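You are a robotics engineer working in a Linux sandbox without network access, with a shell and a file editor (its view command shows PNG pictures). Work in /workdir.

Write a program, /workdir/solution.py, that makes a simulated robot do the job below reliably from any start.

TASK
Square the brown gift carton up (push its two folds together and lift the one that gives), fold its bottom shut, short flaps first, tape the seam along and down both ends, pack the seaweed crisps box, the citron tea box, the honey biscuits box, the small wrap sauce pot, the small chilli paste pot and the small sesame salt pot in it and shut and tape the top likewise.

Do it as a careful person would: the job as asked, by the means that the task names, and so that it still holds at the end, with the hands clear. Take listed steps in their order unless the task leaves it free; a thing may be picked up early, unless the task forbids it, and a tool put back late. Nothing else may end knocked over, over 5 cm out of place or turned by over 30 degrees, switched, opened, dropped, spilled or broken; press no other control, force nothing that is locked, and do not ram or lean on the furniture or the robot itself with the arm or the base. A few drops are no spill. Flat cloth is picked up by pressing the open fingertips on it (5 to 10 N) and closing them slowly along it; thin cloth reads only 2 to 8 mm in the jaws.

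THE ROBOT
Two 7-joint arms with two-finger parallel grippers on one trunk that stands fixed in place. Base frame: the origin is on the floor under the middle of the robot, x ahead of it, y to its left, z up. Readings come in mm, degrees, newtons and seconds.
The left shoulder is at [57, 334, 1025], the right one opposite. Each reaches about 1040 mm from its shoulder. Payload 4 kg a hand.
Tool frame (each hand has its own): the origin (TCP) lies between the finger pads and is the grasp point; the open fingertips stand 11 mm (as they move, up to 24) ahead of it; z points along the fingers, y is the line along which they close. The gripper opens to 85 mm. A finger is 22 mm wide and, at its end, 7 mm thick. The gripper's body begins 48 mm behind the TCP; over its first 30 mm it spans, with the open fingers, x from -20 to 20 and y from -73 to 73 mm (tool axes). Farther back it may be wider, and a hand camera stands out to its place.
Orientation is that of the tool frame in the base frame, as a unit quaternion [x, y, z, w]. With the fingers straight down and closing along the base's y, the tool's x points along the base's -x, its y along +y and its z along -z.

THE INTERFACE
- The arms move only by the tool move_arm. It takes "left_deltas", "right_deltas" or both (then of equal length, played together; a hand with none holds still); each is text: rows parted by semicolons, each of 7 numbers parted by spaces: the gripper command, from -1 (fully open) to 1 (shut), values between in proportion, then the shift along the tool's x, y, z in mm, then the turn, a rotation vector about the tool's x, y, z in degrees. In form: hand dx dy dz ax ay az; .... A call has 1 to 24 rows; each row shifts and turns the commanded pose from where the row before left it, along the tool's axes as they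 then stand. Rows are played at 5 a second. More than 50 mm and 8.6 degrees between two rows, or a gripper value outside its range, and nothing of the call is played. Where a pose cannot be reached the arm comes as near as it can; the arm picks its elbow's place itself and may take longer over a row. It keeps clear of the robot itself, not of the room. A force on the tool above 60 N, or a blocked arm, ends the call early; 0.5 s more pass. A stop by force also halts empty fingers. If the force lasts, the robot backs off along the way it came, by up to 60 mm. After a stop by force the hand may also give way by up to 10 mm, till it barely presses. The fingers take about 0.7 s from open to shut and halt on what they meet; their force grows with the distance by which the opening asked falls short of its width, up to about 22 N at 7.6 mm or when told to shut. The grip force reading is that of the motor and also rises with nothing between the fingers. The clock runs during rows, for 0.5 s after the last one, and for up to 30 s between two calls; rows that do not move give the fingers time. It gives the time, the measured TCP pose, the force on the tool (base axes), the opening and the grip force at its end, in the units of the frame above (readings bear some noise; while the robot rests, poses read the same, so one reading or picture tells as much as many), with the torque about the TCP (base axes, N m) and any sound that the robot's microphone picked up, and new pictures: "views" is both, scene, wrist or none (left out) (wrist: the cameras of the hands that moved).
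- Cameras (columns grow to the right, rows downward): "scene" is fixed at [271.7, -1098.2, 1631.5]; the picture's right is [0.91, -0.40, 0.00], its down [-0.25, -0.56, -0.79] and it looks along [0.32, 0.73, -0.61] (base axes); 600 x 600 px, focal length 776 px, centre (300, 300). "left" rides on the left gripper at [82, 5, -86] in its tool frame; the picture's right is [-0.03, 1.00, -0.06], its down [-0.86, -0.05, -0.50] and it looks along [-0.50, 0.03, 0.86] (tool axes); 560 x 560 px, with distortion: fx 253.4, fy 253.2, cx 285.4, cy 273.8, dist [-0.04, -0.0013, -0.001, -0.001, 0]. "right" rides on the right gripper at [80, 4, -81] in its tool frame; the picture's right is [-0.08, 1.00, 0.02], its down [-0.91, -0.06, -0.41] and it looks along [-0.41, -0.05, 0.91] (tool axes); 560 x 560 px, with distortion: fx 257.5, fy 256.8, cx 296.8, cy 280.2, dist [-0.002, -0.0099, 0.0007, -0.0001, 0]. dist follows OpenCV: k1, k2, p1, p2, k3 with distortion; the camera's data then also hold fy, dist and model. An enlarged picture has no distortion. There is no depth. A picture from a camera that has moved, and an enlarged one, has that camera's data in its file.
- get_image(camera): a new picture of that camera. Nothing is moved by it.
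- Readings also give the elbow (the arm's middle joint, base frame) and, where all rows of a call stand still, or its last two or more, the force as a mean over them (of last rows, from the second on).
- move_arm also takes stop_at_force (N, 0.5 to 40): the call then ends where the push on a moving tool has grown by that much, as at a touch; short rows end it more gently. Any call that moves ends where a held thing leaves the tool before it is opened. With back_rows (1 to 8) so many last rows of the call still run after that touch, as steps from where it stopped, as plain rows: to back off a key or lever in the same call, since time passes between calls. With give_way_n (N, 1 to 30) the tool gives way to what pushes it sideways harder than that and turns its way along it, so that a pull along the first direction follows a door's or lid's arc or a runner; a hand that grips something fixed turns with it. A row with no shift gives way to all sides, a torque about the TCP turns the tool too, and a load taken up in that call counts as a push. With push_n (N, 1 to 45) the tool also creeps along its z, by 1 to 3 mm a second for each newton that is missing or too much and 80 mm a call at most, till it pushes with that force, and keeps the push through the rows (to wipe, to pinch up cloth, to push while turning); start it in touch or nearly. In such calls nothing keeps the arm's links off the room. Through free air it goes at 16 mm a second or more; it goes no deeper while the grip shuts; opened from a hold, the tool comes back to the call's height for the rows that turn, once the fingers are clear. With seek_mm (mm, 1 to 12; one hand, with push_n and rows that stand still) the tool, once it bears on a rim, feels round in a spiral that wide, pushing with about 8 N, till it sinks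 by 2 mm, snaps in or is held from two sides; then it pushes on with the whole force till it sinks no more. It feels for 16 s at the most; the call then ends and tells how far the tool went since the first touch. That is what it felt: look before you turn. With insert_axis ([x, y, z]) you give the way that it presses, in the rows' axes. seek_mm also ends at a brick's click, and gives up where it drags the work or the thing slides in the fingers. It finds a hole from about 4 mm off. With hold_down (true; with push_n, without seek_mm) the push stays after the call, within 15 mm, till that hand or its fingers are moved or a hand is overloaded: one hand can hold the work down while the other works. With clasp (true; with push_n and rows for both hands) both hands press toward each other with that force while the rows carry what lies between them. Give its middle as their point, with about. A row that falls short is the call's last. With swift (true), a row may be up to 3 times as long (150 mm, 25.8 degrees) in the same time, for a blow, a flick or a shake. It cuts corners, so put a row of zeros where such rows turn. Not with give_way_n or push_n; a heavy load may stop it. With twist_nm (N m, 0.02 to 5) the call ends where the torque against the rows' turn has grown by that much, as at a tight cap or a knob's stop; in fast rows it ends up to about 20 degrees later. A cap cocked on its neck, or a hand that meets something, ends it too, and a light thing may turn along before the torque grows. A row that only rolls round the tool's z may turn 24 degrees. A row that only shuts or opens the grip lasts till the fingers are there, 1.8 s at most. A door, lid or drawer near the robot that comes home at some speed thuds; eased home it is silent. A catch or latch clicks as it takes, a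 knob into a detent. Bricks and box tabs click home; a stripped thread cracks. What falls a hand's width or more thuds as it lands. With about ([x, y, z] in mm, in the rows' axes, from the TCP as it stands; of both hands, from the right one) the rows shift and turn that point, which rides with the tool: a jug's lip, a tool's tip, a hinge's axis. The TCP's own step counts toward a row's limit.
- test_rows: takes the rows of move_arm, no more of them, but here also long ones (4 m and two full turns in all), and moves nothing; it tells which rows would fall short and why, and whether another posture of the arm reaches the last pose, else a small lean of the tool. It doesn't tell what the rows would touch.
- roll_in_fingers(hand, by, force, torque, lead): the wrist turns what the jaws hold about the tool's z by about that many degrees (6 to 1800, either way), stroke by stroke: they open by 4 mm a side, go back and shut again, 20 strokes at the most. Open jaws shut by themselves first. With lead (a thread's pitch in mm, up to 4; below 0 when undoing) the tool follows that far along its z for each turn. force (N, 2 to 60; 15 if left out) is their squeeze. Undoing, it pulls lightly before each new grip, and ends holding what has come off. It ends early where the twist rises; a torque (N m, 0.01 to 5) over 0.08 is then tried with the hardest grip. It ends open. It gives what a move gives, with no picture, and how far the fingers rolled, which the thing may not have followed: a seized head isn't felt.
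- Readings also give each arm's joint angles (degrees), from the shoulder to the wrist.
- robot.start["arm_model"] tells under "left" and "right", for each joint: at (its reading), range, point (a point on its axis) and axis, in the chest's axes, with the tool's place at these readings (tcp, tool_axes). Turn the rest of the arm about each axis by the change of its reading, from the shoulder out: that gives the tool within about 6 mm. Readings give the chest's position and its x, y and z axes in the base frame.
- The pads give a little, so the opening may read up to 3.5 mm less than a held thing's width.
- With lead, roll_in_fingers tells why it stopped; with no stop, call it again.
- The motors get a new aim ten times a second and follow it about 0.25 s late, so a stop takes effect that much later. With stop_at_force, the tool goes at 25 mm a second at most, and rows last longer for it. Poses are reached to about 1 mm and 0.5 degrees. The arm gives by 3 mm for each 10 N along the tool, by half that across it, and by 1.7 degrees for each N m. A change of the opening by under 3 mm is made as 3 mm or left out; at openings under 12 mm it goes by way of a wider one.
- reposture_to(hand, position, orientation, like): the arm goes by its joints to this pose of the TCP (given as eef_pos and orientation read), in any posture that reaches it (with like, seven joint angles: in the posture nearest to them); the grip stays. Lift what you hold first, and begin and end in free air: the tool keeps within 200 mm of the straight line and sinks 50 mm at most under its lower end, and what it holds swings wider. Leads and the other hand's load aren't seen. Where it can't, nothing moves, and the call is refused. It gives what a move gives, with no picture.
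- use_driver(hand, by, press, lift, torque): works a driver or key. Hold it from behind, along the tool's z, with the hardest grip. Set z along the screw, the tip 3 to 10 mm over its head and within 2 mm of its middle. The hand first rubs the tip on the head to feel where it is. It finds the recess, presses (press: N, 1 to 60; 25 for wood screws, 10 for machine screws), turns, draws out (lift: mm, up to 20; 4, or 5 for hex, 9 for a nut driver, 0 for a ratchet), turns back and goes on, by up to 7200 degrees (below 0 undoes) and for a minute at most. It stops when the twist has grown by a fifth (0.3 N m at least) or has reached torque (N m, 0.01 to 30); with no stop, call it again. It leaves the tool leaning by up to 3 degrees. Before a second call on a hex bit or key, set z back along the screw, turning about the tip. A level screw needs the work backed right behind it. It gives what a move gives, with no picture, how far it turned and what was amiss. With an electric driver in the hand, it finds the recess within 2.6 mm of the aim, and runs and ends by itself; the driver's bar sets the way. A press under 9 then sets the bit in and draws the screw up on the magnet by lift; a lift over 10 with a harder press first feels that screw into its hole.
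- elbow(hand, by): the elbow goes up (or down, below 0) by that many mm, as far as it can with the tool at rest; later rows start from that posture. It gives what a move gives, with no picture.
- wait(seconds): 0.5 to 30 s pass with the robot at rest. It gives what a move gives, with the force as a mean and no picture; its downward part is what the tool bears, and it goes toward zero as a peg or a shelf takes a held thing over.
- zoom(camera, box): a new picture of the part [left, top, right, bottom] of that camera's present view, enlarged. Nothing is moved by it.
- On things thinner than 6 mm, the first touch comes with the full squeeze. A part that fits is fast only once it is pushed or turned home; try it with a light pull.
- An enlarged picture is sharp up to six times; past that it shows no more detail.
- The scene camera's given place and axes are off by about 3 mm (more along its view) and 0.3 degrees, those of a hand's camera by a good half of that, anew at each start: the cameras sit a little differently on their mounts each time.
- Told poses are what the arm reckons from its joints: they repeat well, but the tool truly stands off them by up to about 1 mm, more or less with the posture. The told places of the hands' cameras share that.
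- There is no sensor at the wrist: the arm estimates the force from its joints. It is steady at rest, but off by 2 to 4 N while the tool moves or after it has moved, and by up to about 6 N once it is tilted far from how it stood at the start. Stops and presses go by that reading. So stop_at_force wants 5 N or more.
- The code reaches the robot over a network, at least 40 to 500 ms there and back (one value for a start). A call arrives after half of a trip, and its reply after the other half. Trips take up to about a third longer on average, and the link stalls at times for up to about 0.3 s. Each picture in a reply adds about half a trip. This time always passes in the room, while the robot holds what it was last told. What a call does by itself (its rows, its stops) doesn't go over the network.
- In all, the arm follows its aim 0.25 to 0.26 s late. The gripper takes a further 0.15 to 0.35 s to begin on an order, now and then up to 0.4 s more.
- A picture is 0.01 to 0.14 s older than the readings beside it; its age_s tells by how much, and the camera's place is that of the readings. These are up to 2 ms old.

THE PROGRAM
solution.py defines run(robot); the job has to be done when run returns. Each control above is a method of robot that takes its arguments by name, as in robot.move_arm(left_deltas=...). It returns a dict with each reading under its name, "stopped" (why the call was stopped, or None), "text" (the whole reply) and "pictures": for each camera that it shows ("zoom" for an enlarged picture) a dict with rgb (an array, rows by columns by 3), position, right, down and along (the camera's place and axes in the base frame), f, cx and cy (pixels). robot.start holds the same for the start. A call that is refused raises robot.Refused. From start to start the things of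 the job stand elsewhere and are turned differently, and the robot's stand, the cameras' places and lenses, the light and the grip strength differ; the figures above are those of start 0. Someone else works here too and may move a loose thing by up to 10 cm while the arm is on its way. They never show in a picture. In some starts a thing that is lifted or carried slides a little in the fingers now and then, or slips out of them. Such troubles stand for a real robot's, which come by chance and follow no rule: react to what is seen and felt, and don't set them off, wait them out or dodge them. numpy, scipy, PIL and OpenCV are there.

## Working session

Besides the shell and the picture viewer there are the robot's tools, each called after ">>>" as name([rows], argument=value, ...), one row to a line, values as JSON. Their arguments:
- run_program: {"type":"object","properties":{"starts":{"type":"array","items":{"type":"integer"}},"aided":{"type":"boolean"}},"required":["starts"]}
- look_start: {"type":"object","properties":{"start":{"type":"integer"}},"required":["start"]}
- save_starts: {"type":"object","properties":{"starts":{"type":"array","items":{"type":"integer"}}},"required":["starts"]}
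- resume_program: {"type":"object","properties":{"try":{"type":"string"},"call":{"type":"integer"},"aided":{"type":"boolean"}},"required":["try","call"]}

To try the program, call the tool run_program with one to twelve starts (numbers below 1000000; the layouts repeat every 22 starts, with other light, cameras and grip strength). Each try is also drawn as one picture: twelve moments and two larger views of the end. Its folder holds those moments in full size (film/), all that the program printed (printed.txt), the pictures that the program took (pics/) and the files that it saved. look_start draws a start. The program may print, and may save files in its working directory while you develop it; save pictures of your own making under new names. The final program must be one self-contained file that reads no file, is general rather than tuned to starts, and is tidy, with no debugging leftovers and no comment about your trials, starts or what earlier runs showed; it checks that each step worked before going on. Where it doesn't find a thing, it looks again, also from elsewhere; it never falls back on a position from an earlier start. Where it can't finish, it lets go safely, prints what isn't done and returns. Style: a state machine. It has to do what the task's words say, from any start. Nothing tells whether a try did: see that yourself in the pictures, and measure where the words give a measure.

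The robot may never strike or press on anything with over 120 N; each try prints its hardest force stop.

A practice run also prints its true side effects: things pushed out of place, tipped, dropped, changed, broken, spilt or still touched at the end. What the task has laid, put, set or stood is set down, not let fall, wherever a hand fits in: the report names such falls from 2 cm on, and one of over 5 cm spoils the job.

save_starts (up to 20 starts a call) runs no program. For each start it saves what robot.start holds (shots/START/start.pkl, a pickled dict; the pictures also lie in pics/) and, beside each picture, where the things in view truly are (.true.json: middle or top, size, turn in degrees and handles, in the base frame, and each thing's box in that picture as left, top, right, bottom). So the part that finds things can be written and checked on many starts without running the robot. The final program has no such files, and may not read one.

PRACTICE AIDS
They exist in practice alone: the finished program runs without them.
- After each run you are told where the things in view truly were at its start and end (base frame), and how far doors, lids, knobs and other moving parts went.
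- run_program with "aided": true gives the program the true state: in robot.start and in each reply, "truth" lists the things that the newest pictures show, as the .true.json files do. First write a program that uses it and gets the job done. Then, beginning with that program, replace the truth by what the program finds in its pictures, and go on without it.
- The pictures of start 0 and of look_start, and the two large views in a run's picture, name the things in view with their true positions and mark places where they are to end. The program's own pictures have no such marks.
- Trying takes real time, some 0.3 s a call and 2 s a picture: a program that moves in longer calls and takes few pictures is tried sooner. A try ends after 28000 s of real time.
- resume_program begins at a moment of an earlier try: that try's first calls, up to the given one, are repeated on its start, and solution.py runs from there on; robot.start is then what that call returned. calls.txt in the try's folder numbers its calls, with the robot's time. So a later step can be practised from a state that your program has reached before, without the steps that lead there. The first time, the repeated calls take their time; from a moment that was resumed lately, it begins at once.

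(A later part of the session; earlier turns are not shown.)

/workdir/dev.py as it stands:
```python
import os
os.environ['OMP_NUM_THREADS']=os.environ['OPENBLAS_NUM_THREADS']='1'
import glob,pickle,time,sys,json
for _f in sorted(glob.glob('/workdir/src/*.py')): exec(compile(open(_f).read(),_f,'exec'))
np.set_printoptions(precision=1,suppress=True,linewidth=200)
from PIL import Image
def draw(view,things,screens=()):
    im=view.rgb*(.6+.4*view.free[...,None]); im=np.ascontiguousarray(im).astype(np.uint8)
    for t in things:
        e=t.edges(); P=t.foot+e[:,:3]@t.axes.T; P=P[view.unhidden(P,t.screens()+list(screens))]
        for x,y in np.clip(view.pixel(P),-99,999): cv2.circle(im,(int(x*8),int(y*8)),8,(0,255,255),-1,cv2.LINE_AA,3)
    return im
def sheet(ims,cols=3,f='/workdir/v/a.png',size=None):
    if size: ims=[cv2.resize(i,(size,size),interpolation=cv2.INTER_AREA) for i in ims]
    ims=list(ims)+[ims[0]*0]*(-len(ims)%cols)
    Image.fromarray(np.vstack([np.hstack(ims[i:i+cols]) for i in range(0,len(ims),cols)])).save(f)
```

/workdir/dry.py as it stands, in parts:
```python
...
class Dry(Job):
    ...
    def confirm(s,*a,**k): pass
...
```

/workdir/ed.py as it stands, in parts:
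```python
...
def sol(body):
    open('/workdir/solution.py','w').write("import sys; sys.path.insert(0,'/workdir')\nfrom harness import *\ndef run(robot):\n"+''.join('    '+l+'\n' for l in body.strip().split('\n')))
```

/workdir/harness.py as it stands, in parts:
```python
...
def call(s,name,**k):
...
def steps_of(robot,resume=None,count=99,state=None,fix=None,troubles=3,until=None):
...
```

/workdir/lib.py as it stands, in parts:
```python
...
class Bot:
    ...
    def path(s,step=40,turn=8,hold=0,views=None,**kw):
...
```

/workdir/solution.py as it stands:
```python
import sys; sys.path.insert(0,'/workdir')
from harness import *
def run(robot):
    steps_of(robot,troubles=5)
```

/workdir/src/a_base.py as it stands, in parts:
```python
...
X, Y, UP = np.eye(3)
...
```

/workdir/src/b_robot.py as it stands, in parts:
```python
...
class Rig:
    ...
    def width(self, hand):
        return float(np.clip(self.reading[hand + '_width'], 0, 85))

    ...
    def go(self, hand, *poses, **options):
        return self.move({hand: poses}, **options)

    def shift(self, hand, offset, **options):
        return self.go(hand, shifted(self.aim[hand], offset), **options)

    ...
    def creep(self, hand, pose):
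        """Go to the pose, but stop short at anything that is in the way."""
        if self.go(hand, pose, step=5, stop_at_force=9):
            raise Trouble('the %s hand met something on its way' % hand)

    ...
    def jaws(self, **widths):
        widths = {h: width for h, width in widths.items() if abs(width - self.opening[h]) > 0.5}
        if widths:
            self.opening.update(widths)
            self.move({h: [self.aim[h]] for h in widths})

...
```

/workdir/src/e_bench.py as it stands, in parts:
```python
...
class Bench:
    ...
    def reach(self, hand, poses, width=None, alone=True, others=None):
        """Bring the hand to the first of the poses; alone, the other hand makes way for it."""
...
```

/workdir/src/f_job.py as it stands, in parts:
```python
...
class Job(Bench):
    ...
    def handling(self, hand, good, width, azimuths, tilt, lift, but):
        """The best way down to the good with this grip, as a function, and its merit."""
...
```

```bash
cd /workdir && cat src/c_sight.py && cat harness.py ed.py br.sh lg.sh
```

```text
# ---------------------------------------------------------------- sight

class View:
    """A picture without distortion, its camera, and a map of its edges that leaves out the robot."""

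    def __init__(self, picture, robot_balls):
        self.rgb = picture['rgb'].astype(np.float32)
        self.eye = np.asarray(picture['position'], float)
        self.axes = np.column_stack([picture[key] for key in ('right', 'down', 'along')])
        self.focal, self.middle = picture['f'], np.array([picture['cx'], picture['cy']]) - 0.5
        rows, columns = self.rgb.shape[:2]
        pixels = np.stack(np.meshgrid(np.arange(2, columns, 5), np.arange(2, rows, 5)), -1)
        rays = unit(np.dstack([(pixels - self.middle) / self.focal, np.ones(pixels.shape[:2])])) @ self.axes.T
        to_ball, radius = robot_balls[:, :3] - self.eye, robot_balls[:, 3] + 5
        ahead = to_ball @ self.axes[:, 2] > 25
        hidden = (rays @ to_ball[ahead].T > np.sqrt(np.abs(norm(to_ball) ** 2 - radius ** 2))[ahead]).any(-1)
        self.free = cv2.resize((~hidden).astype(np.float32), (columns, rows))
        self.maps = {0: self.edge_map() * self.free[..., None]}

    def edge_map(self):
        """Each edge as a vector at twice the angle of its normal, of length up to 1 whatever its contrast."""
        smooth = cv2.GaussianBlur(np.log(self.rgb + 40), (0, 0), 1.1)
        gx, gy = cv2.Sobel(smooth, -1, 1, 0, scale=1 / 8), cv2.Sobel(smooth, -1, 0, 1, scale=1 / 8)
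        xx, xy, yy = (gx * gx).sum(2), (gx * gy).sum(2), (gy * gy).sum(2)
        scale = cv2.dilate(xx + yy, np.ones((5, 5))) + 12 * np.median(xx + yy) + 1e-4
        return np.dstack([(xx - yy) / scale, 2 * xy / scale])

    def pixel(self, points):
        local = (points - self.eye) @ self.axes
        return self.focal * local[..., :2] / np.maximum(local[..., 2:], 1e-2) + self.middle

    def read(self, image, points):
        """The image's values at the points; zero outside the picture."""
        pixels = np.clip(self.pixel(points), -9, 9999).astype(np.float32)
        values = cv2.remap(image, pixels.reshape(-1, pixels.shape[-2], 2), None, cv2.INTER_LINEAR)
        return values.reshape(points.shape[:-1] + image.shape[2:])

    def unhidden(self, points, solids):
        seen = np.ones(len(points), bool)
        for solid in solids:
            start, ray = (points - solid.centre) @ solid.axes, (self.eye - points) @ solid.axes + 1e-9
            a, b = (solid.half - 0.4 - start) / ray, (0.4 - solid.half - start) / ray
            seen &= np.maximum(np.minimum(a, b).max(1), 0) > np.minimum(np.maximum(a, b).min(1), 1)
        return seen

    def match(self, points, directions, blur):
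        """How well the picture bears out an edge at each point (-1 to 1), within about blur mm."""
        sigma = blur * self.focal / norm(points.reshape(-1, 3)[::7].mean(0) - self.eye)
        level = int(np.clip(np.round(2 * np.log2(sigma + 1e-3) + 1), 0, 10))
        if level not in self.maps:
            sigma = 2 ** ((level - 1) / 2)
            self.maps[level] = cv2.GaussianBlur(self.maps[0], (0, 0), sigma) * np.hypot(1, sigma / 2).item()
        edges = self.read(self.maps[level], points)
        dx, dy = np.moveaxis(self.pixel(points + directions) - self.pixel(points), -1, 0)
        agreement = (edges[..., 0] * (dy * dy - dx * dx) - edges[..., 1] * 2 * dx * dy) / (dx * dx + dy * dy + 1e-9)
        return np.tanh(1.3 * agreement)


def line(*corners, spacing=9):
    """Points along a chain of straight edges, each with its direction: rows of six numbers."""
    parts = []
    for a, b in zip(np.array(corners[:-1], float), np.array(corners[1:], float)):
        count = max(1, int(norm(b - a) / spacing))
        points = a + (b - a) * (np.arange(count)[:, None] + 0.5) / count
        parts.append(np.hstack([points, np.tile(unit(b - a), (count, 1))]))
    return np.vstack(parts)


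def circle(centre, radius, spacing=7):
    angles = np.linspace(0, 360, int(2 * np.pi * radius / spacing), endpoint=False)
    return np.array([(*(centre + radius * heading(a)), *heading(a + 90)) for a in angles])


def outline(solid, spacing=9):
    """The edges of a solid, but for very short ones."""
    parts = []
    for axis in np.flatnonzero(solid.half > 5):
        count = int(np.ceil(2 * solid.half[axis] / spacing))
        grid = np.array(list(product((2 * np.arange(count) + 1) / count - 1, (-1, 1), (-1, 1))))
        points = solid.centre + np.roll(grid, axis, 1) * solid.half @ solid.axes.T
        parts.append(np.hstack([points, np.tile(solid.axes[:, axis], (len(points), 1))]))
    return np.vstack(parts)


class Thing:
    """Something on the table: its foot point, its yaw, and its shape in its own upright frame."""
    NAME, RADIUS, SWING, BLUR, SURE = 'thing', 200, 30, 6, 0.2

    def __init__(self, foot, yaw):
        self.foot, self.yaw, self.angle, self.score = np.array(foot, float), float(yaw), {}, 0.0

    @property
    def axes(self):
        return turn(UP, self.yaw)

    def at(self, x, y, z):
        return self.foot + self.axes @ (x, y, z)

    def middle(self):
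        return np.mean([solid.centre for solid in self.solids()], 0)

    def shape(self):
        """Solids that hold the thing."""
        raise NotImplementedError

    def solids(self):
        return placed(self.shape(), self.foot, self.axes)

    def edges(self):
        return np.vstack([outline(solid) for solid in self.shape()])

    def screens(self):
        """Solids that hide its own edges."""
        return self.solids()

    def rate(self, views, places, blur, screens=()):
        """For each place (x, y, z, yaw), the share of the thing's edges that the views bear out."""
        edges, axes, screens = self.edges(), self.axes, self.screens() + list(screens)
        spins = Rotation.from_rotvec(np.radians(places[:, 3:]) * UP).as_matrix().transpose(0, 2, 1)
        total, seen, expected = np.zeros(len(places)), np.zeros(len(places)), 1
        for view in views:
            shown = edges[view.unhidden(self.foot + edges[:, :3] @ axes.T, screens)]
            shown = shown[np.random.default_rng(0).permutation(len(shown))[:max(70, 120000 // len(places))]]
            weights = norm(np.cross(unit(self.foot + shown[:, :3] @ axes.T - view.eye), shown[:, 3:] @ axes.T))
            expected += weights.sum()
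            for first in range(0, len(places) if len(shown) else 0, 4000):
                part = slice(first, first + 4000)
                points = shown[:, :3] @ spins[part] + places[part, None, :3]
                total[part] += view.match(points, shown[:, 3:] @ spins[part], blur) @ weights
                seen[part] += view.read(view.free, points) @ weights
        return total / (0.7 * seen + 0.3 * expected)

    def settle(self, views, blurs=(3, 1.5, 0.7), rise=False, screens=()):
        """Move the thing to where it fits best nearby; with rise, also up or down."""
        lever = np.radians(norm(self.edges()[:, :2]).max())
        moves = np.array(list(product((0, -1, 1), (0, -1, 1), (0, -1, 1) if rise else (0,), (0, -1 / lever, 1 / lever))))
        for blur in blurs:
            for _ in range(6):
                places = np.append(self.foot, self.yaw) + np.vstack([moves * blur / 3, moves * blur])
                scores = self.rate(views, places, blur, screens)
                best = scores.argmax()
                self.foot, self.yaw, self.score = places[best, :3], places[best, 3], scores[best]
                if best == 0:
                    break
        return self.score

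    def seek(self, views, reach, swing, rise=False, screens=()):
        """Search within reach (x, y) and swing of the thing's present place."""
        blur, lever = self.BLUR, np.radians(norm(self.edges()[:, :2]).mean())
        spans = [np.unique(steps(-r, r, 1.5 * blur)) for r in np.broadcast_to(reach, 2)]
        moves = np.array(list(product(*spans, (0,), np.unique(steps(-swing, swing, 1.7 * blur / lever)))))
        starts = [np.append(self.foot, self.yaw)]
        places = starts[0] + moves
        scores = self.rate(views, places, blur, screens)
        for _ in range(4):
            starts.append(places[scores.argmax()])
            scores[norm((places - starts[-1]) * (1, 1, 1, lever)) < 3 * blur] = -9
        fits = []
        for place in starts:
            self.foot, self.yaw = place[:3], place[3]
            self.settle(views, (0.6 * blur, 1.5), rise, screens)
            fits.append((self.score, self.foot, self.yaw))
        self.score, self.foot, self.yaw = max(fits, key=lambda fit: fit[0])
        return self.settle(views, (0.7,), rise, screens)

    def tune(self, views, name, values, blur=1.2, screens=()):
        """Set one of the thing's own angles to the value that fits best."""
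        scores = []
        for self.angle[name] in values:
            scores.append(self.rate(views, np.append(self.foot, self.yaw)[None], blur, screens)[0])
        self.angle[name] = values[int(np.argmax(scores))]
        return self.angle[name]

    def refine(self, views):
        """Fit the thing's own angles, if it has any."""


# dev harness: logging, overlays, checkpoints
from dev import *
import dev,traceback
T0=time.time(); N=[0]; TRUTH={}; FRESH=[]; SPENT=Counter()
def log(*a): print(re.sub(r'(?<=\[) +| +(?=\])|(?<=\S ) +','',' '.join(map(str,a))),file=open('log.txt','a'))
_call=Rig.call
def call(s,name,**k):
    t=time.time()
    try: r=_call(s,name,**k)
    except s.robot.Refused as e: log('   REFUSED',name,k.get('hand'),str(e)[:200]); N[0]-=1; raise
    finally: N[0]+=1; SPENT[name]+=time.time()-t
    line=[f'{x.name}:{x.lineno}' for x in traceback.extract_stack() if 'f_job' in x.filename or 'solution' in x.filename][-1:]
    heard=[l for l in r['text'].split('\n') if l.startswith('heard')]
    hs=[h for h in HANDS if h+'_deltas' in k or k.get('hand')==h]
    print(N[0],name[:4],*line,*[f"{h[0]} p{s.pose(h)[0]} lag{s.lag(h) if name=='move_arm' else ''} F{s.force(h)} w{s.width(h):.1f}/{s.reading[h+'_gripper_force']} q{np.degrees(s.posture(h)).round().astype(int)}" for h in hs],*heard,r.get('stopped') or '',file=open('moves.txt','a'))
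    if heard: log('  ',N[0],*line,*heard)
    if r.get('truth') and name=='zoom':
        FRESH[:]=[t['name'].replace('brown gift ','') for t in r['truth']]; TRUTH.update(zip(FRESH,r['truth']))
    return r
Rig.call=call
_vi=View.__init__
def vi(s,p,b): _vi(s,p,b); s.raw=(p,b); s.n=N[0]
View.__init__=vi
def angles(): return ' '.join(''.join(w[0] for w in k.split()[1:3])+'=%g'%TRUTH[k]['now'] for k in sorted(FRESH,key=lambda k:k.split()[:0:-1]) if abs(TRUTH[k].get('now',0))>1.5 and 'back wall' not in k)
def error(t):
    if not FRESH: return ''
    if isinstance(t,Carton):
        for a,b in(('carton left wall','carton right wall'),('carton','carton back wall')):
            if a in FRESH and b in FRESH: return 'err %s '%(t.middle()-(np.array(TRUTH[a]['centre'])+TRUTH[b]['centre'])/2)+angles()
        return angles()
    if isinstance(t,FlatCarton) and 'carton' in FRESH: C=TRUTH['carton']; return 'err %s'%(t.foot-C['centre']-80*heading(C['yaw'])+2*UP)
    C=[TRUTH[k] for k in FRESH if k.endswith(t.NAME) and 'goal' not in k]
    if C: C=min(C,key=lambda c:norm(t.foot-c['centre'])); return 'err %s %.0f'%(t.foot-[*C['centre'][:2],C['foot_top_z'][0]],(t.yaw-C['yaw']+90)%180-90)
    return ''
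VIEWS=[]; _view=Rig.view
def view(s,*a,**k): VIEWS.append(_view(s,*a,**k)); return VIEWS[-1]
Rig.view=view
def keep(tag,things,before=None):
    if VIEWS:
        sheet([draw(v,things) for v in VIEWS],len(VIEWS),'o_%03d_%s.jpg'%(N[0],tag))
        pickle.dump(([v.raw for v in VIEWS],things,before,{k:TRUTH[k] for k in FRESH}),open('v_%03d_%s.pkl'%(N[0],tag),'wb'))
    VIEWS.clear()
def say(tag,t): log('  ',N[0],tag,t.NAME,t.foot,'%.1f'%t.yaw,'s=%.2f'%t.score,*['%s=%.0f'%(k[0],v) for k,v in t.angle.items() if abs(v)>1.5],error(t))
LAST=[None]; _seek=Thing.seek
def seek(s,*a,**k): LAST[0]=s; return _seek(s,*a,**k)
Thing.seek=seek
def wrap(name):
    f=getattr(Bench,name)
    def g(s,t,*a,**k):
        VIEWS.clear(); before=deepcopy(t); r=None
        try: r=f(s,t,*a,**k); return r
        finally: o=r if isinstance(r,Thing) else LAST[0]; say(name,o); keep(name,[o],before)
    setattr(Bench,name,g)
wrap('locate'); wrap('confirm')
def restore(robot,folder,n):
    job,state=pickle.load(open(f'/workdir/runs/{folder}/ck_{n:03d}.pkl','rb')); job.rig.robot=robot; N[0]=n; return job,state
def checkpoint(job,state):
    robot,job.rig.robot=job.rig.robot,None; pickle.dump((job,state),open('ck_%03d.pkl'%N[0],'wb')); job.rig.robot=robot
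    log(N[0],state.upper(),'t=%.0f real=%.0f'%(job.rig.reading['time'],time.time()-T0))
def steps_of(robot,resume=None,count=99,state=None,fix=None,troubles=3,until=None):
    job,st=restore(robot,*resume) if resume else (Job(robot),'survey'); state=state or st
    if fix: fix(job)
    failed=state.startswith('!'); state=state.strip('!'); visits=Counter()
    while state and count and state!=until:
        checkpoint(job,'!'*failed+state); count-=1; was=state; visits[state,job.taped,len(job.packed)]+=1
        if visits[state,job.taped,len(job.packed)]>(14 if state=='inspect' else 7): break
        try: state,failed=job.recover(state) if failed else getattr(job,state)(),False
        except Exception as e:
            log('FAILED',N[0],repr(e)[:150],*[f'{x.name}:{x.lineno}' for x in traceback.extract_tb(e.__traceback__)][1:]); failed=True; troubles-=1
            if not troubles or not isinstance(e,(Trouble,robot.Refused)): break
        finally:
            if was=='survey':
                log('  survey',*['%s %.2f'%(t.NAME[-3:],t.score)+(' '+error(t) if error(t) and max(map(abs,map(float,re.findall(r'-?[\d.]+',error(t))[:3])))>3 else '') for t in job.things()])
            keep(was,job.things())
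    checkpoint(job,'!'*failed+(state or 'end'))
    return job
def probe(job,tag='',cams=('scene',),save=False):
    rig=job.rig; seen={}
    for c in cams:
        r=rig.call('get_image',camera=c); seen.update({t['name'].replace('brown gift ',''):t for t in r['truth']})
        if save: Image.fromarray(r['pictures'][c]['rgb']).save('p_%03d_%s.jpg'%(N[0],c))
    FRESH[:]=list(seen); TRUTH.update(seen); C=job.carton; A=C.axes
    at=''
    for k in('carton','carton back wall'):
        if k in seen: at+=' %s'%((np.array(seen[k]['centre'])-C.foot)@A)+(' y%.0f'%(seen[k]['yaw']-C.yaw) if k=='carton' else '')
    log('  P',N[0],tag,angles(),at,*[f"{h[0]} lag{rig.lag(h)@A} F{rig.force(h)@A}" for h in HANDS])
def stepwise(job,cams=('scene',),every=3):
    """every listed pose becomes a call of its own, followed by a probe"""
    mv=Rig.move
    def move(s,paths,**k):
        n=len(list(paths.values())[0])
        for i in range(0,n,every):
            r=mv(s,{h:list(p)[i:i+every] for h,p in paths.items()},**k)
            if max(norm(s.lag(h)) for h in HANDS)>1.6: probe(job,[x.lineno for x in traceback.extract_stack() if 'f_job' in x.filename][-1],cams)
        return r
    Rig.move=move
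def gunshot(job,tag=''):
    rig=job.rig; v=rig.view('right'); VIEWS.pop(); p,A=rig.pose('right'); g,G=job.grip; R=A@G.T; o=p-R@g; t=TRUTH.get('red tape gun')
    c,h=[(np.array(x)-o)@R for x in (t['centre'],t['handles'][0])]
    pickle.dump((v.raw,(p,A),job.grip,c,h),open('g_%03d.pkl'%N[0],'wb'))
    log('  G',N[0],tag,c,h,'th%.1f'%np.degrees(np.arctan2(h[2]-c[2],c[0]-h[0])),rig.reading['right_gripper_force'])
_sg=Gun.seen_grip
def sg(v,pose,grip):
    try: return _sg(v,pose,grip)
    finally:
        t=TRUTH.get('red tape gun'); th=''; c=h=None
        if t: R=pose[1]@grip[1].T; c,h=[(np.array(x)-pose[0])@R+grip[0] for x in (t['centre'],t['handles'][0])]; th='true %s %.1f'%(c,np.degrees(np.arctan2(h[2]-c[2],c[0]-h[0])))
        pickle.dump((v.raw,pose,grip,c,h),open('g_%03d.pkl'%N[0],'wb')); log('  ',N[0],'grip',Gun.note[0],'s=%.2f'%Gun.note[1],th)
Gun.seen_grip=staticmethod(sg)
def sub(p,a,b,n=1):
    p='/workdir/'+({'a':'src/a_base.py','b':'src/b_robot.py','c':'src/c_sight.py','d':'src/d_things.py','e':'src/e_bench.py','f':'src/f_job.py'}.get(p,p)); s=open(p).read()
    assert s.count(a)==n,(s.count(a),a); open(p,'w').write(s.replace(a,b))
def cut(p,a,z,b):
    """replace from a up to (not including) z"""
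    p='/workdir/'+({'a':'src/a_base.py','b':'src/b_robot.py','c':'src/c_sight.py','d':'src/d_things.py','e':'src/e_bench.py','f':'src/f_job.py'}.get(p,p)); s=open(p).read()
    assert s.count(a)==1,(s.count(a),a); i=s.index(a); j=s.index(z,i+1) if z else len(s); open(p,'w').write(s[:i]+b+s[j:])
def sol(body):
    open('/workdir/solution.py','w').write("import sys; sys.path.insert(0,'/workdir')\nfrom harness import *\ndef run(robot):\n"+''.join('    '+l+'\n' for l in body.strip().split('\n')))
#!/bin/bash
# brief log of a run: states in one line, failures in full
for d in /workdir/runs/${1}*; do echo; echo "== $(basename $d)"; awk '/^[0-9]+ /{s=tolower($2); if(s!="inspect") printf "%s:%s ",$1,substr(s,1,7); t=$3" "$4} /^FAILED/{printf "\n  %s\n",substr($0,1,230)} / grip /{printf "(%s) ",$NF} /heard/&&!/rip|snap/{printf "[%s] ",$0} END{print t}' $d/log.txt; done
#!/bin/bash
# lg.sh [run number] [from call] [to call]
d=$(ls -d /workdir/runs/${1:-}* | tail -1)
if [ -z "$2" ]; then echo $d; [ -z "$1" ] && [ "$(cat /tmp/seen)" = "$d" ] && exit; echo $d > /tmp/seen; cut -c1-260 $d/log.txt; else awk -v a=$2 -v b=${3:-9999} '$1>=a && $1<=b' $d/moves.txt | grep -v ' zoom ' | sed -E 's/ +/ /g; s/\[ /[/g; s/ \]/]/g' | { [ -z "$Q" ] && sed -E 's/ q\[[^]]*\]//g' || cat; } | cut -c1-${W:-210}; fi
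```

```bash
cd /workdir; ./br.sh 049 | cut -c1-220
```

```text
== 049_start25
0:survey 11:make_ro 22:make_ro 22:open_up 50:square_ 
  FAILED 90 Trouble('the carton is not to be found') inspect:61 g:51 locate:109
90:!inspec 
  FAILED 110 Trouble('the carton is not to be found') inspect:61 g:51 locate:109
110:!inspec 
  FAILED 130 Trouble('the carton is not to be found') inspect:61 g:51 locate:109
130:!inspec 
  FAILED 150 Trouble('the carton is not to be found') inspect:61 g:51 locate:109
150:!inspec 
  FAILED 170 Trouble('the carton is not to be found') inspect:61 g:51 locate:109
170:!inspec t=610 real=789

== 049_start29
0:survey 11:make_ro 23:make_ro 37:make_ro 37:open_up 67:square_ 94:roll_ov 
  FAILED 102 Trouble('the carton is not where it was') roll_over:260 g:51 confirm:118
102:!roll_o 110:roll_ov 129:fold_sh 140:fold_lo 166:take_gu 172:tape (-0.5) 
  FAILED 205 Trouble('the right hand finds nothing to press on') tape:443 roll:416 bear:216
205:!tape 
  FAILED 207 Trouble('the right hand finds no free way to its work') recover:598 put_down:584 stow_gun:454 reach:60 approach:280
207:!tape 
  FAILED 208 Trouble('a pose was out of reach') recover:598 put_down:583 withdraw:78 shift:196 go:193 move:170 heed:180
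208:!tape 
  FAILED 208 Trouble('the right hand finds no free way to its work') recover:598 put_down:584 stow_gun:454 reach:60 approach:280
208:!tape t=550 real=672

== 049_start32
0:survey 12:make_ro 24:make_ro 24:open_up 51:square_ 76:roll_ov 95:fold_sh 106:fold_lo 131:take_gu 138:tape (-0.0) 175:stow_gu 188:check_t 192:roll_ov 212:roll_ov 233:count_g 235:pack 248:pack 264:pack 279:pack 293:pack 
  FAILED 347 Trouble('the right hand met something on its way') pack:538 transfer:552 set_down:561 creep:207
347:!pack 363:count_g 365:pack 
  FAILED 381 Trouble('the right hand met something on its way') pack:538 transfer:552 set_down:561 creep:207
381:!pack 395:count_g 397:pack 
  FAILED 411 Trouble('the right hand met something on its way') pack:538 transfer:552 set_down:561 creep:207
411:!pack 425:count_g 427:pack 
  FAILED 441 Trouble('the right hand met something on its way') pack:538 transfer:552 set_down:561 creep:207
441:!pack 441:!pack t=1107 real=1172

== 049_start35
0:survey 11:make_ro 23:make_ro 36:make_ro 36:open_up 63:square_ 92:roll_ov 112:fold_sh 124:fold_lo 149:take_gu 156:tape (-0.7) 194:stow_gu 207:check_t 212:roll_ov 232:roll_ov 253:count_g 255:pack 270:pack 
  FAILED 276 Trouble('the pot is not where it was') pack:538 transfer:547 g:51 confirm:118
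276:!pack 283:count_g 287:pack 303:pack [   310 transfer:549 heard: crack] 
  FAILED 311 Trouble('the pot is not properly between the fingers') pack:538 transfer:549 take:165
311:!pack 318:count_g 320:pack 333:pack 
  FAILED 341 Trouble('the pot is not properly between the fingers') pack:538 transfer:549 take:165
341:!pack 350:count_g 352:pack 
  FAILED 358 Trouble('the pot is not properly between the fingers') pack:538 transfer:549 take:165
358:!pack 365:count_g 367:pack 
  FAILED 373 Trouble('the pot is not properly between the fingers') pack:538 transfer:549 take:165
373:!pack t=953 real=1029
```

```bash
cd /workdir && ls runs/049_start35 | head -80 | tr '\n' ' '; ./lg.sh 049_start35 253 320; grep -n -A40 '^253 ' runs/049_start35/log.txt | cut -c1-200 | head -50
```

```text
calls.txt ck_000.pkl ck_011.pkl ck_018.pkl ck_023.pkl ck_031.pkl ck_036.pkl ck_056.pkl ck_063.pkl ck_084.pkl ck_092.pkl ck_105.pkl ck_112.pkl ck_124.pkl ck_149.pkl ck_156.pkl ck_194.pkl ck_200.pkl ck_207.pkl ck_212.pkl ck_226.pkl ck_232.pkl ck_246.pkl ck_253.pkl ck_255.pkl ck_270.pkl ck_276.pkl ck_283.pkl ck_287.pkl ck_303.pkl ck_311.pkl ck_312.pkl ck_318.pkl ck_320.pkl ck_333.pkl ck_341.pkl ck_342.pkl ck_350.pkl ck_352.pkl ck_358.pkl ck_359.pkl ck_365.pkl ck_367.pkl ck_373.pkl film film.png g_161.pkl log.txt moves.txt o_011_survey.jpg o_013_confirm.jpg o_023_locate.jpg o_026_confirm.jpg o_036_locate.jpg o_043_confirm.jpg o_063_locate.jpg o_075_confirm.jpg o_092_locate.jpg o_099_confirm.jpg o_112_locate.jpg o_119_confirm.jpg o_128_confirm.jpg o_153_confirm.jpg o_194_tape.jpg o_207_locate.jpg o_212_check_tape.jpg o_220_confirm.jpg o_232_locate.jpg o_240_confirm.jpg o_253_locate.jpg o_255_count_goods.jpg o_258_confirm.jpg o_276_confirm.jpg o_283_locate.jpg o_287_count_goods.jpg o_291_confirm.jpg o_308_confirm.jpg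 o_318_locate.jpg o_320_count_goods.jpg o_323_confirm.jpg 254 repo count_goods:510 l p[525.7 251.4 1018.2] lag F[2.3 1. -2.1] w84.7/0.3 
256 move transfer:546 l p[525.9 251.4 1018.] lag[0. -0.1 -0.4] F[2.4 1. -2.2] w66.8/0.0 
257 repo transfer:546 l p[688.6 266.1 849.9] lag F[1.1 0.1 0.3] w66.8/0.2 
259 move transfer:548 l p[689.2 265.3 769.6] lag[0.8 0.2 -0.8] F[0.4 1.5 -1.7] w66.8/0.1 
260 move transfer:549 l p[689.1 265.1 770.7] lag[0.7 -0. 0.3] F[0. 1.3 -1.9] w53.2/42.9 
261 move transfer:551 l p[689.6 264.7 850.2] lag[1.2 -0.4 -0.2] F[-0.1 1. -1.8] w53.2/42.7 
262 repo set_down:558 r p[580.9 -656.9 1101.] lag F[1.7 -3.1 -1.1] w85.0/0.1 
263 repo set_down:558 r p[441. -525.1 1084.6] lag F[0.5 -2.9 -0.8] w85.0/0.1 
264 repo set_down:558 l p[714. -183.9 1226.9] lag F[0.2 -0.7 -2.2] w53.2/43.1 
265 repo set_down:558 l p[611.8 -296. 847.2] lag F[1.3 1.7 -1.7] w53.2/43.3 
266 move set_down:559 l p[612.1 -296. 812.1] lag[-0. 0.2 0.7] F[-0.4 2.6 -1.6] w53.2/42.4 
267 move set_down:563 l p[612.6 -296.2 774.8] lag[0.5 -0. 0.4] F[0.6 1.9 -2.2] w53.2/42.1 
268 move set_down:564 l p[612.8 -296.3 767.1] lag[0.7 -0.1 13.7] F[-0.6 1.9 -1.5] w53.2/43.1 stopped in row 8 (left hand): the force on the tool changed by as much as was asked; the commanded pose now lies on t
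269 move set_down:565 l p[612.7 -296.3 767.] lag[-0.1 0. -0.1] F[-0.6 1.9 -2.2] w61.6/0.1 
270 move set_down:566 l p[611.8 -295.8 847.2] lag[-0.3 0.4 0.8] F[0. 1.9 -2.9] w61.6/0.0 
271 repo transfer:546 l p[723.6 -257.5 1118.] lag F[0.6 0.6 -1.1] w61.6/0.0 
272 repo transfer:546 l p[564.9 464.2 1094.6] lag F[-0.4 -0.8 -0.6] w61.6/0.1 
273 repo transfer:546 l p[438.9 524.5 1084.5] lag F[0.6 1.4 0.1] w61.6/0.1 
274 move transfer:546 r p[441. -525.2 1084.5] lag[-0.1 0.1 -0.2] F[1.3 -2.2 -0.7] w67.2/0.0 
275 repo transfer:546 r p[612.1 -296. 845.9] lag F[0.2 -3.1 -0.1] w67.2/0.1 
277 move inspect:61 r p[612. -296.3 846.9] lag[-0.1 -0.3 1.] F[0.5 -2.8 -0.9] w85.0/0.1 
278 repo inspect:61 r p[546.1 -247.6 978.7] lag F[-0.4 -1.2 -1.4] w85.0/0.0 
280 move inspect:61 l p[438. 524.9 1084.4] lag[-1. 0.4 0.] F[0.9 1.6 -0.6] w85.0/0.1 
281 repo inspect:61 l p[535. 123. 960.7] lag F[1.1 0.4 -0.5] w85.0/0.1 
282 repo inspect:61 l p[523. 89.2 978.2] lag F[-0.5 1.4 -1.3] w85.0/0.1 
284 repo count_goods:510 l p[526.3 251.9 1018.9] lag F[1.2 1.1 -1.6] w85.0/0.0 
286 repo count_goods:510 r p[461.1 -303. 1018.6] lag F[1.3 -2.9 -1.6] w85.0/0.0 
288 move transfer:546 r p[461.2 -302.9 1018.6] lag[-0.3 -0.1 0.2] F[1.2 -2.7 -1.6] w67.2/0.1 
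289 repo transfer:546 r p[645.5 -286.1 856.] lag F[-0.2 -2.6 -1.2] w67.2/0.1 
290 repo transfer:546 r p[667.5 -262.5 846.] lag F[0.8 -3.3 -1.3] w67.2/0.1 
292 move transfer:548 r p[667. -258.6 766.] lag[0.5 1.1 -0.4] F[0.5 -1.9 0.] w67.2/0.2 
293 move transfer:549 r p[667.1 -258.8 766.9] lag[0.6 0.9 0.5] F[0.2 -1.7 0.2] w53.5/42.5 
294 move transfer:551 r p[667.1 -259.2 846.6] lag[0.6 0.5 0.2] F[0.1 -2.6 -2.5] w53.5/42.2 
295 repo set_down:558 r p[891.7 -203.8 973.7] lag F[0.2 -3.5 -3.8] w53.5/42.4 
296 repo set_down:558 r p[922. -107.4 1048.1] lag F[0.6 -2.7 -2.2] w53.5/42.4 
297 repo set_down:558 r p[886.3 -2.4 1073.9] lag F[0.8 -2.7 -2.1] w53.5/42.4 
298 repo set_down:558 r p[647.2 -13.6 963.4] lag F[0.4 -1.4 -0.3] w53.5/42.6 
299 move set_down:559 r p[647.1 -13.9 817.5] lag[-0.2 0.1 -0.9] F[0.3 -1.2 -0.9] w53.5/43.0 
300 move set_down:563 r p[647.2 -14.2 781.4] lag[-0.1 -0.2 -0.] F[1.7 -0.7 -0.3] w53.5/42.7 
301 move set_down:564 r p[648.1 -13.9 773.8] lag[0.8 0.1 13.4] F[-0.3 0.5 0.2] w53.5/42.7 stopped in row 7 (right hand): the force on the tool changed by as much as was asked; the commanded pose now lies on the
302 move set_down:565 r p[647.2 -14.5 774.3] lag[-0.9 -0.6 0.5] F[0.8 0.6 -0.1] w61.6/0.1 
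303 move set_down:566 r p[645.9 -13.6 964.5] lag[-1.4 0.4 1.1] F[0.3 -2.3 -1.7] w61.6/0.1 
304 repo transfer:546 l p[437.4 525.2 1084.5] lag F[-2.1 0.4 -1.6] w85.0/0.2 
305 move transfer:546 r p[645.8 -13.3 964.1] lag[-1.5 0.7 0.7] F[0.4 -2.2 -1.3] w66.8/0.0 
306 repo transfer:546 r p[673.3 215.9 959.9] lag F[0.5 -3.3 -2.7] w66.8/0.1 
307 repo transfer:546 r p[592.3 267.3 850.5] lag F[-0.1 -2.7 -0.5] w66.8/0.1 
309 move transfer:548 r p[590.4 266.7 769.9] lag[-0.7 0.6 -0.5] F[1. -2.2 0.8] w66.8/0.0 
310 move transfer:549 r p[591. 266.9 772.5] lag[-0.1 0.8 2.1] F[0.7 -2.8 3.4] w41.6/39.2 heard: crack 
311 move transfer:549 r p[590.9 267. 770.4] lag[-0.2 0.9 -0.] F[0.3 -2.3 0.] w66.5/0.1 
312 move recover:599 r p[591.3 266.3 910.3] lag[0.4 -0.7 -0.1] F[0.9 -1.7 -2.6] w66.5/0.1 
313 move inspect:61 r p[590.6 266.7 910.7] lag[-0.3 -0.3 0.3] F[1. -1.1 -2.3] w85.0/0.1 
314 repo inspect:61 r p[690.9 79.8 989.5] lag F[-0.3 -2.5 -1.7] w85.0/0.0 
315 repo inspect:61 r p[545.6 -247.9 978.2] lag F[0.4 -0.5 -0.5] w85.0/0.1 
317 repo inspect:61 l p[523.3 89.1 978.] lag F[-0.1 -0.4 -0.4] w85.0/0.0 
319 repo count_goods:510 l p[526. 251.8 1018.2] lag F[1.1 1.1 -2.] w85.0/0.0 
60:253 COUNT_GOODS t=645 real=770
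61-255 PACK t=652 real=775
62-   258 confirm pot [688.2 264.6 739.4] 36.4 s=0.68 err [2.2 1.6 -1.6] 76
63-270 PACK t=694 real=814
64-   276 confirm pot [620.1 -290.6 735.4] -127.4 s=0.12 err [-45.9 -29.6 -1.6] 89
65-FAILED 276 Trouble('the pot is not where it was') pack:538 transfer:547 g:51 confirm:118
66-276 !PACK t=708 real=824
67-276 INSPECT t=708 real=824
68-   283 locate carton [656.7 -71.2 735.4] -80.7 s=0.34 r=-2 f=-2 c=92 err [1.7 0.3 -1.6] lb=89.9 lw=87.6 rw=87.6
69-283 COUNT_GOODS t=722 real=835
70-287 PACK t=733 real=844
71-   291 confirm pot [666.5 -259.7 735.4] 6.6 s=0.74 err [0.5 1.3 -1.6] 43
72-   REFUSED reposture_to right it found no way there; nothing moved
73-   REFUSED reposture_to right it found no way there; nothing moved
74-303 PACK t=777 real=882
75-   308 confirm pot [591. 265.9 739.4] 34.0 s=0.66 err [-1. 0.9 -1.6] 18
76-   310 transfer:549 heard: crack
77-FAILED 311 Trouble('the pot is not properly between the fingers') pack:538 transfer:549 take:165
78-311 !PACK t=797 real=897
79-312 INSPECT t=800 real=899
80-   318 locate carton [657.1 -71.4 735.4] -80.4 s=0.33 r=-2 f=-2 c=92 err [2.1 0.1 -1.6] lb=89.9 lw=87.6 rw=87.6
81-318 COUNT_GOODS t=814 real=911
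82-320 PACK t=818 real=915
83-   323 confirm pot [762.8 266.3 739.4] 34.9 s=0.72 err [0.8 2.3 -1.6] 36
84-333 PACK t=852 real=947
85-   338 confirm pot [591. 269.3 739.4] -58.1 s=0.47 err [-2. 2.3 -1.6] -75
86-FAILED 341 Trouble('the pot is not properly between the fingers') pack:538 transfer:549 take:165
87-341 !PACK t=874 real=964
88-342 INSPECT t=877 real=966
89-   350 locate carton [657.1 -71.6 735.4] -80.7 s=0.34 r=-2 f=-2 c=93 err [2.1 -0.1 -1.6] lb=89.9 lw=87.6 rw=87.6
90-350 COUNT_GOODS t=894 real=979
91-352 PACK t=898 real=983
92-   355 confirm pot [588.9 273.7 739.4] 8.0 s=0.49 err [-2.1 3.7 -1.6] -10
93-FAILED 358 Trouble('the pot is not properly between the fingers') pack:538 transfer:549 take:165
94-358 !PACK t=918 real=998
95-359 INSPECT t=921 real=1000
96-   365 locate carton [656.8 -71.8 735.4] -80.7 s=0.34 r=-2 f=-2 c=93 err [1.8 -0.3 -1.6] lb=89.9 lw=87.6 rw=87.6
97-365 COUNT_GOODS t=931 real=1010
98-367 PACK t=936 real=1014
99-   370 confirm pot [587.2 274.4 739.4] -7.1 s=0.31 err [-3.8 4.4 -1.6] -25
100-FAILED 373 Trouble('the pot is not properly between the fingers') pack:538 transfer:549 take:165
```

```bash
cd /workdir && ./lg.sh 049_start32 293 366 | cut -c1-170; grep -n -A12 '^233 ' runs/049_start32/log.txt | cut -c1-200 | head -50; grep -n -A14 '^293 ' runs/049_start32/log.txt | cut -c1-200
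```

```text
293 move set_down:566 r p[640. -195.3 958.9] lag[-0.2 -0.1 0.2] F[0.2 0. -0.9] w59.7/0.1 
294 move transfer:546 l p[437.5 524.7 1084.8] lag[-0.1 0.2 0.1] F[1. -1.5 0.1] w85.0/0.1 
295 repo transfer:546 l p[806.7 126.4 845.4] lag F[2. -1.1 1.6] w85.0/0.0 
297 move transfer:548 l p[807.7 126. 766.] lag[1. 0.4 0.3] F[1.4 -1.8 1.9] w85.0/0.0 
298 move transfer:549 l p[807.4 126. 765.9] lag[0.7 0.4 0.2] F[1.3 -1.9 2.] w76.4/0.1 
299 move transfer:549 l p[807.4 126.1 765.9] lag[0.7 0.5 0.2] F[1.3 -1.7 2.] w71.6/1.0 
300 move transfer:551 l p[807.2 126.1 845.7] lag[0.5 0.5 -0.] F[1.7 -0.6 0.2] w71.6/1.0 
301 repo set_down:558 l p[645.9 16.5 831.6] lag F[0.1 -1.4 -0.1] w71.6/0.4 
302 repo set_down:558 l p[595.3 0.1 841.4] lag F[1.1 -0.9 -1.2] w71.6/0.7 
303 move set_down:559 l p[595.5 -0.1 806.9] lag[0.3 0.1 0.2] F[-0.1 -0.5 -1.7] w71.6/0.4 
304 move set_down:561 l p[594.8 -0.5 761.5] lag[-0.4 -0.3 -0.2] F[-0.7 -1.1 -0.1] w71.6/0.5 
305 move set_down:565 l p[594.8 -0.5 761.5] lag[-0.4 -0.3 -0.2] F[-0.3 -0.9 -0.8] w79.6/0.0 
306 move set_down:566 l p[595.3 -0.7 841.8] lag[0.1 -0.5 0.1] F[1. -0.6 -0.3] w79.6/0.1 
307 repo transfer:546 l p[437.5 524.4 1085.] lag F[2.3 0. 1.1] w79.6/0.2 
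308 move transfer:546 r p[639.9 -195.2 958.6] lag[-0.3 0. -0.1] F[-0.6 0.5 1.3] w85.0/0.0 
309 repo transfer:546 r p[729.4 -78.2 1140.6] lag F[1.3 -0.1 -0.3] w85.0/0.1 
310 repo transfer:546 r p[594.8 0.3 841.2] lag F[-0.9 -1.7 -0.5] w85.0/0.1 
312 move transfer:548 r p[595.1 -0.3 761.1] lag[-0.1 0.3 -0.6] F[-0.6 -1.9 -0.1] w85.0/0.0 
313 move transfer:549 r p[595.1 -0.6 761.8] lag[-0.1 -0. 0.1] F[-0.6 -1.5 -0.8] w76.4/0.0 
314 move transfer:549 r p[595.1 -0.6 761.8] lag[-0.1 -0. 0.1] F[-0.7 -1.5 -0.7] w71.6/0.8 
315 move transfer:551 r p[594.7 -0.5 841.7] lag[-0.5 0.1 -0.] F[-1.1 -1.6 -1.] w71.6/0.7 
316 repo set_down:558 r p[738.8 -78.3 1142.3] lag F[1.3 -3.1 -0.9] w71.6/0.1 
317 repo set_down:558 r p[639.6 -142. 958.2] lag F[0.2 0.6 2.] w71.6/1.2 
318 move set_down:559 r p[639.8 -142. 849.8] lag[-0.1 0.2 0.1] F[1. -1.6 2.6] w71.6/0.7 
319 move set_down:561 r p[639.8 -141.4 805.1] lag[-0.1 0.8 0.4] F[-1.9 1. 1.3] w71.6/1.0 
320 move set_down:565 r p[639.7 -141.7 805.1] lag[-0.2 0.5 0.4] F[-1.9 1. 1.5] w79.6/0.1 
321 move set_down:566 r p[639.8 -141.9 960.] lag[-0.1 0.3 1.3] F[-0.5 0.2 0.4] w79.6/0.0 
322 move transfer:546 r p[639.8 -141.8 959.7] lag[-0.1 0.4 1.] F[-0.5 0.2 0.3] w85.0/0.1 
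323 repo transfer:546 r p[857.7 12.5 995.9] lag F[-2.3 -1.9 -0.7] w85.0/0.1 
324 repo transfer:546 r p[729.7 126.7 846.4] lag F[0.8 -1.3 1.7] w85.0/0.0 
326 move transfer:548 r p[728.8 124.2 766.] lag[-0.7 -0.7 0.3] F[0. -0.7 3.1] w85.0/0.0 
327 move transfer:549 r p[728.7 124.4 765.5] lag[-0.8 -0.5 -0.2] F[-0.4 0.4 2.8] w76.4/0.1 
328 move transfer:549 r p[728.7 124.3 765.6] lag[-0.8 -0.6 -0.1] F[-0.4 0.4 3.] w71.6/0.7 
329 move transfer:551 r p[729. 125.1 845.2] lag[-0.5 0.2 -0.5] F[-2.7 -0.5 0.8] w71.6/0.8 
330 repo set_down:558 r p[803.5 -63.8 1144.8] lag F[0.2 -0.2 0.] w71.6/0.5 
331 repo set_down:558 r p[640.9 -248.7 958.5] lag F[0.1 1.7 -1.8] w71.6/1.0 
332 move set_down:559 r p[640.4 -248.4 849.7] lag[-0.2 -0.2 -0.] F[-1.8 1.2 -1.3] w71.6/0.8 
333 move set_down:561 r p[640.9 -248.2 804.8] lag[0.3 0. 0.1] F[-1.6 0.5 0.5] w71.6/0.9 
334 move set_down:565 r p[640.7 -248.4 804.9] lag[0.1 -0.2 0.2] F[-1.8 0.3 0.6] w79.6/0.0 
335 move set_down:566 r p[640.4 -248.7 959.6] lag[-0.2 -0.5 0.9] F[-0.5 0.2 -2.5] w79.6/0.0 
336 move transfer:546 r p[640.3 -248.6 959.1] lag[-0.3 -0.4 0.4] F[-0.3 0. -2.3] w59.7/0.1 
337 repo transfer:546 r p[750.9 -87.6 976.4] lag F[-1.2 -1.9 -0.6] w59.7/0.0 
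338 repo transfer:546 r p[652.4 160.8 846.7] lag F[0.5 0.8 1.5] w59.7/0.1 
340 move transfer:548 r p[653.1 158.8 765.3] lag[-0.2 -0.6 -0.4] F[0.3 -0.2 -0.7] w59.7/0.0 
341 move transfer:549 r p[652.5 159.5 766.] lag[-0.8 0.1 0.3] F[1.5 -0.4 -0.1] w50.7/0.0 
342 move transfer:549 r p[652.6 159.5 766.3] lag[-0.7 0.1 0.6] F[1.5 -0.5 -0.1] w46.0/0.4 
343 move transfer:551 r p[653.7 160.2 846.4] lag[0.4 0.8 0.7] F[-1.8 1. -0.7] w46.0/0.4 
344 repo set_down:558 r p[761.3 1.6 1134.6] lag F[1. -0.6 -0.5] w46.0/1.0 
345 repo set_down:558 r p[640.5 -195.1 958.3] lag F[2.4 -0.6 -1.1] w46.0/0.9 
346 move set_down:559 r p[639.6 -195.3 849.] lag[-0.6 -0.1 -0.7] F[1.6 -0.2 0.3] w46.0/0.5 
347 move set_down:561 r p[640.1 -194.9 828.4] lag[-0.1 0.3 23.7] F[-0.2 -1.5 0.6] w46.0/0.9 stopped in row 7 (right hand): the force on the tool changed by as much as was
348 move put_down:586 r p[614.8 -195.3 965.4] lag[-0.8 -0. -0.8] F[0.3 -1.5 -2.] w46.0/1.4 
349 repo set_down:558 r p[735. -66.8 991.2] lag F[-0.4 0.5 -1.2] w46.0/0.7 
350 repo set_down:558 r p[653.5 159.2 845.2] lag F[-0.5 1.2 -1.] w46.0/0.7 
351 move set_down:559 r p[653.2 159.4 811.2] lag[-0.1 -0. 0.5] F[0.6 0.3 0.5] w46.0/1.3 
352 move set_down:561 r p[653.4 159.9 766.3] lag[0.1 0.5 0.6] F[0.2 -0.7 2.8] w46.0/0.7 
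353 move set_down:565 r p[653.4 159.8 766.] lag[0.1 0.4 0.3] F[0.2 -0.7 1.9] w54.0/0.0 
354 move set_down:566 r p[654.1 159.9 845.8] lag[0.8 0.5 0.1] F[-2.9 -1.6 1.1] w54.0/0.1 
355 move inspect:61 r p[653.9 160.2 846.4] lag[-0.2 0.3 0.6] F[-2.4 -1.3 0.6] w84.7/0.0 
356 repo inspect:61 r p[815.8 -79. 933.2] lag F[-0.8 -1.5 0.6] w84.7/0.1 
357 repo inspect:61 r p[808.7 -468.4 1060.3] lag F[0. -2. -1.9] w84.7/0.0 
358 repo inspect:61 r p[499.6 -348.4 973.1] lag F[1.6 0.7 2.4] w84.7/0.1 
360 move inspect:61 l p[437.9 524.2 1084.8] lag[0. 0. 0.] F[1.8 -1.6 1.1] w85.0/0.1 
361 repo inspect:61 l p[547.2 23.2 954.2] lag F[-1.1 -3.3 1.2] w85.0/0.1 
362 repo inspect:61 l p[530.9 -17.2 973.] lag F[-1.1 -2.4 0.2] w85.0/0.0 
364 repo count_goods:510 l p[572.4 159.8 1013.9] lag F[0.6 -1. 1.] w85.0/0.0 
366 repo transfer:546 l p[437.2 524.2 1084.7] lag F[1.1 -0.4 0.5] w85.0/0.0 
50:233 COUNT_GOODS t=592 real=679
51-235 PACK t=598 real=685
52-   238 confirm pot [791.8 33.1 734.7] -42.7 s=0.78 err [0.8 2.1 -1.3] 30
53-248 PACK t=631 real=719
54-   254 confirm pot [594.6 -1.4 730.7] -23.1 s=0.67 err [-0.4 -0.4 -1.3] -5
55-264 PACK t=680 real=763
56-   268 confirm pot [705.1 47.7 734.7] -33.0 s=0.70 err [1.1 -0.3 -1.3] -46
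57-   REFUSED reposture_to right it found no way there; nothing moved
58-279 PACK t=720 real=801
59-   283 confirm pot [631.4 75.5 734.7] -27.9 s=0.69 err [-0.6 0.5 -1.3] 72
60-293 PACK t=757 real=833
61-   296 confirm box [806.7 124.9 734.7] 81.9 s=0.70 err [-0.3 2.9 -1.3] -0
62-306 PACK t=786 real=859
60:293 PACK t=757 real=833
61-   296 confirm box [806.7 124.9 734.7] 81.9 s=0.70 err [-0.3 2.9 -1.3] -0
62-306 PACK t=786 real=859
63-   311 confirm box [595.2 -1.1 730.7] -58.2 s=0.61 err [1.2 -0.1 -1.3] -0
64-321 PACK t=820 real=887
65-   325 confirm box [729.5 124.7 734.7] -14.9 s=0.67 err [-0.5 0.7 -1.3] 0
66-335 PACK t=861 real=927
67-   339 confirm box [653.3 159.4 734.7] 75.8 s=0.64 err [1.3 1.4 -1.3] -0
68-FAILED 347 Trouble('the right hand met something on its way') pack:538 transfer:552 set_down:561 creep:207
69-347 !PACK t=887 real=951
70-354 INSPECT t=903 real=968
71-   363 locate carton [640.4 -194.2 730.7] -90.0 s=0.32 c=92 err [1.4 2.8 -1.3] lb=89.9 lw=87.6 rw=87.6
72-363 COUNT_GOODS t=924 real=984
73-365 PACK t=928 real=988
74-   371 confirm box [653.5 157.1 734.7] 75.6 s=0.66 err [1.5 1.1 -1.3] -0
```

```bash
cd /workdir && cat > /tmp/e.py <<'EOF'
import sys; sys.path.insert(0,'/workdir')
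from ed import *
sol('''
job=steps_of(robot,count=1); rig=job.rig
for good in [g for g in job.goods if isinstance(g,Pot)][:2]:
    fetch,m=job.handling('left',good,54,range(0,360,18),10,80,good)
    job.reach('left',fetch(),67); job.confirm(good,'left'); rig.creep('left',fetch()[1])
    for sq in (0.3,0.6,1,1.4,1.8,2.2,3,4):
        rig.jaws(left=58); rig.jaws(left=54-sq); a=rig.width('left'),rig.reading['left_gripper_force']
        rig.shift('left',20*UP); b=rig.width('left'),rig.reading['left_gripper_force']
        r=rig.call('wait',seconds=8); c=rig.width('left'),rig.reading['left_gripper_force']
        rig.shift('left',-20*UP); log('sq',sq,a,b,c)
    rig.jaws(left=67); rig.go('left',fetch()[0])
''')
EOF
python3 /tmp/e.py
```

```text
(no output)
```

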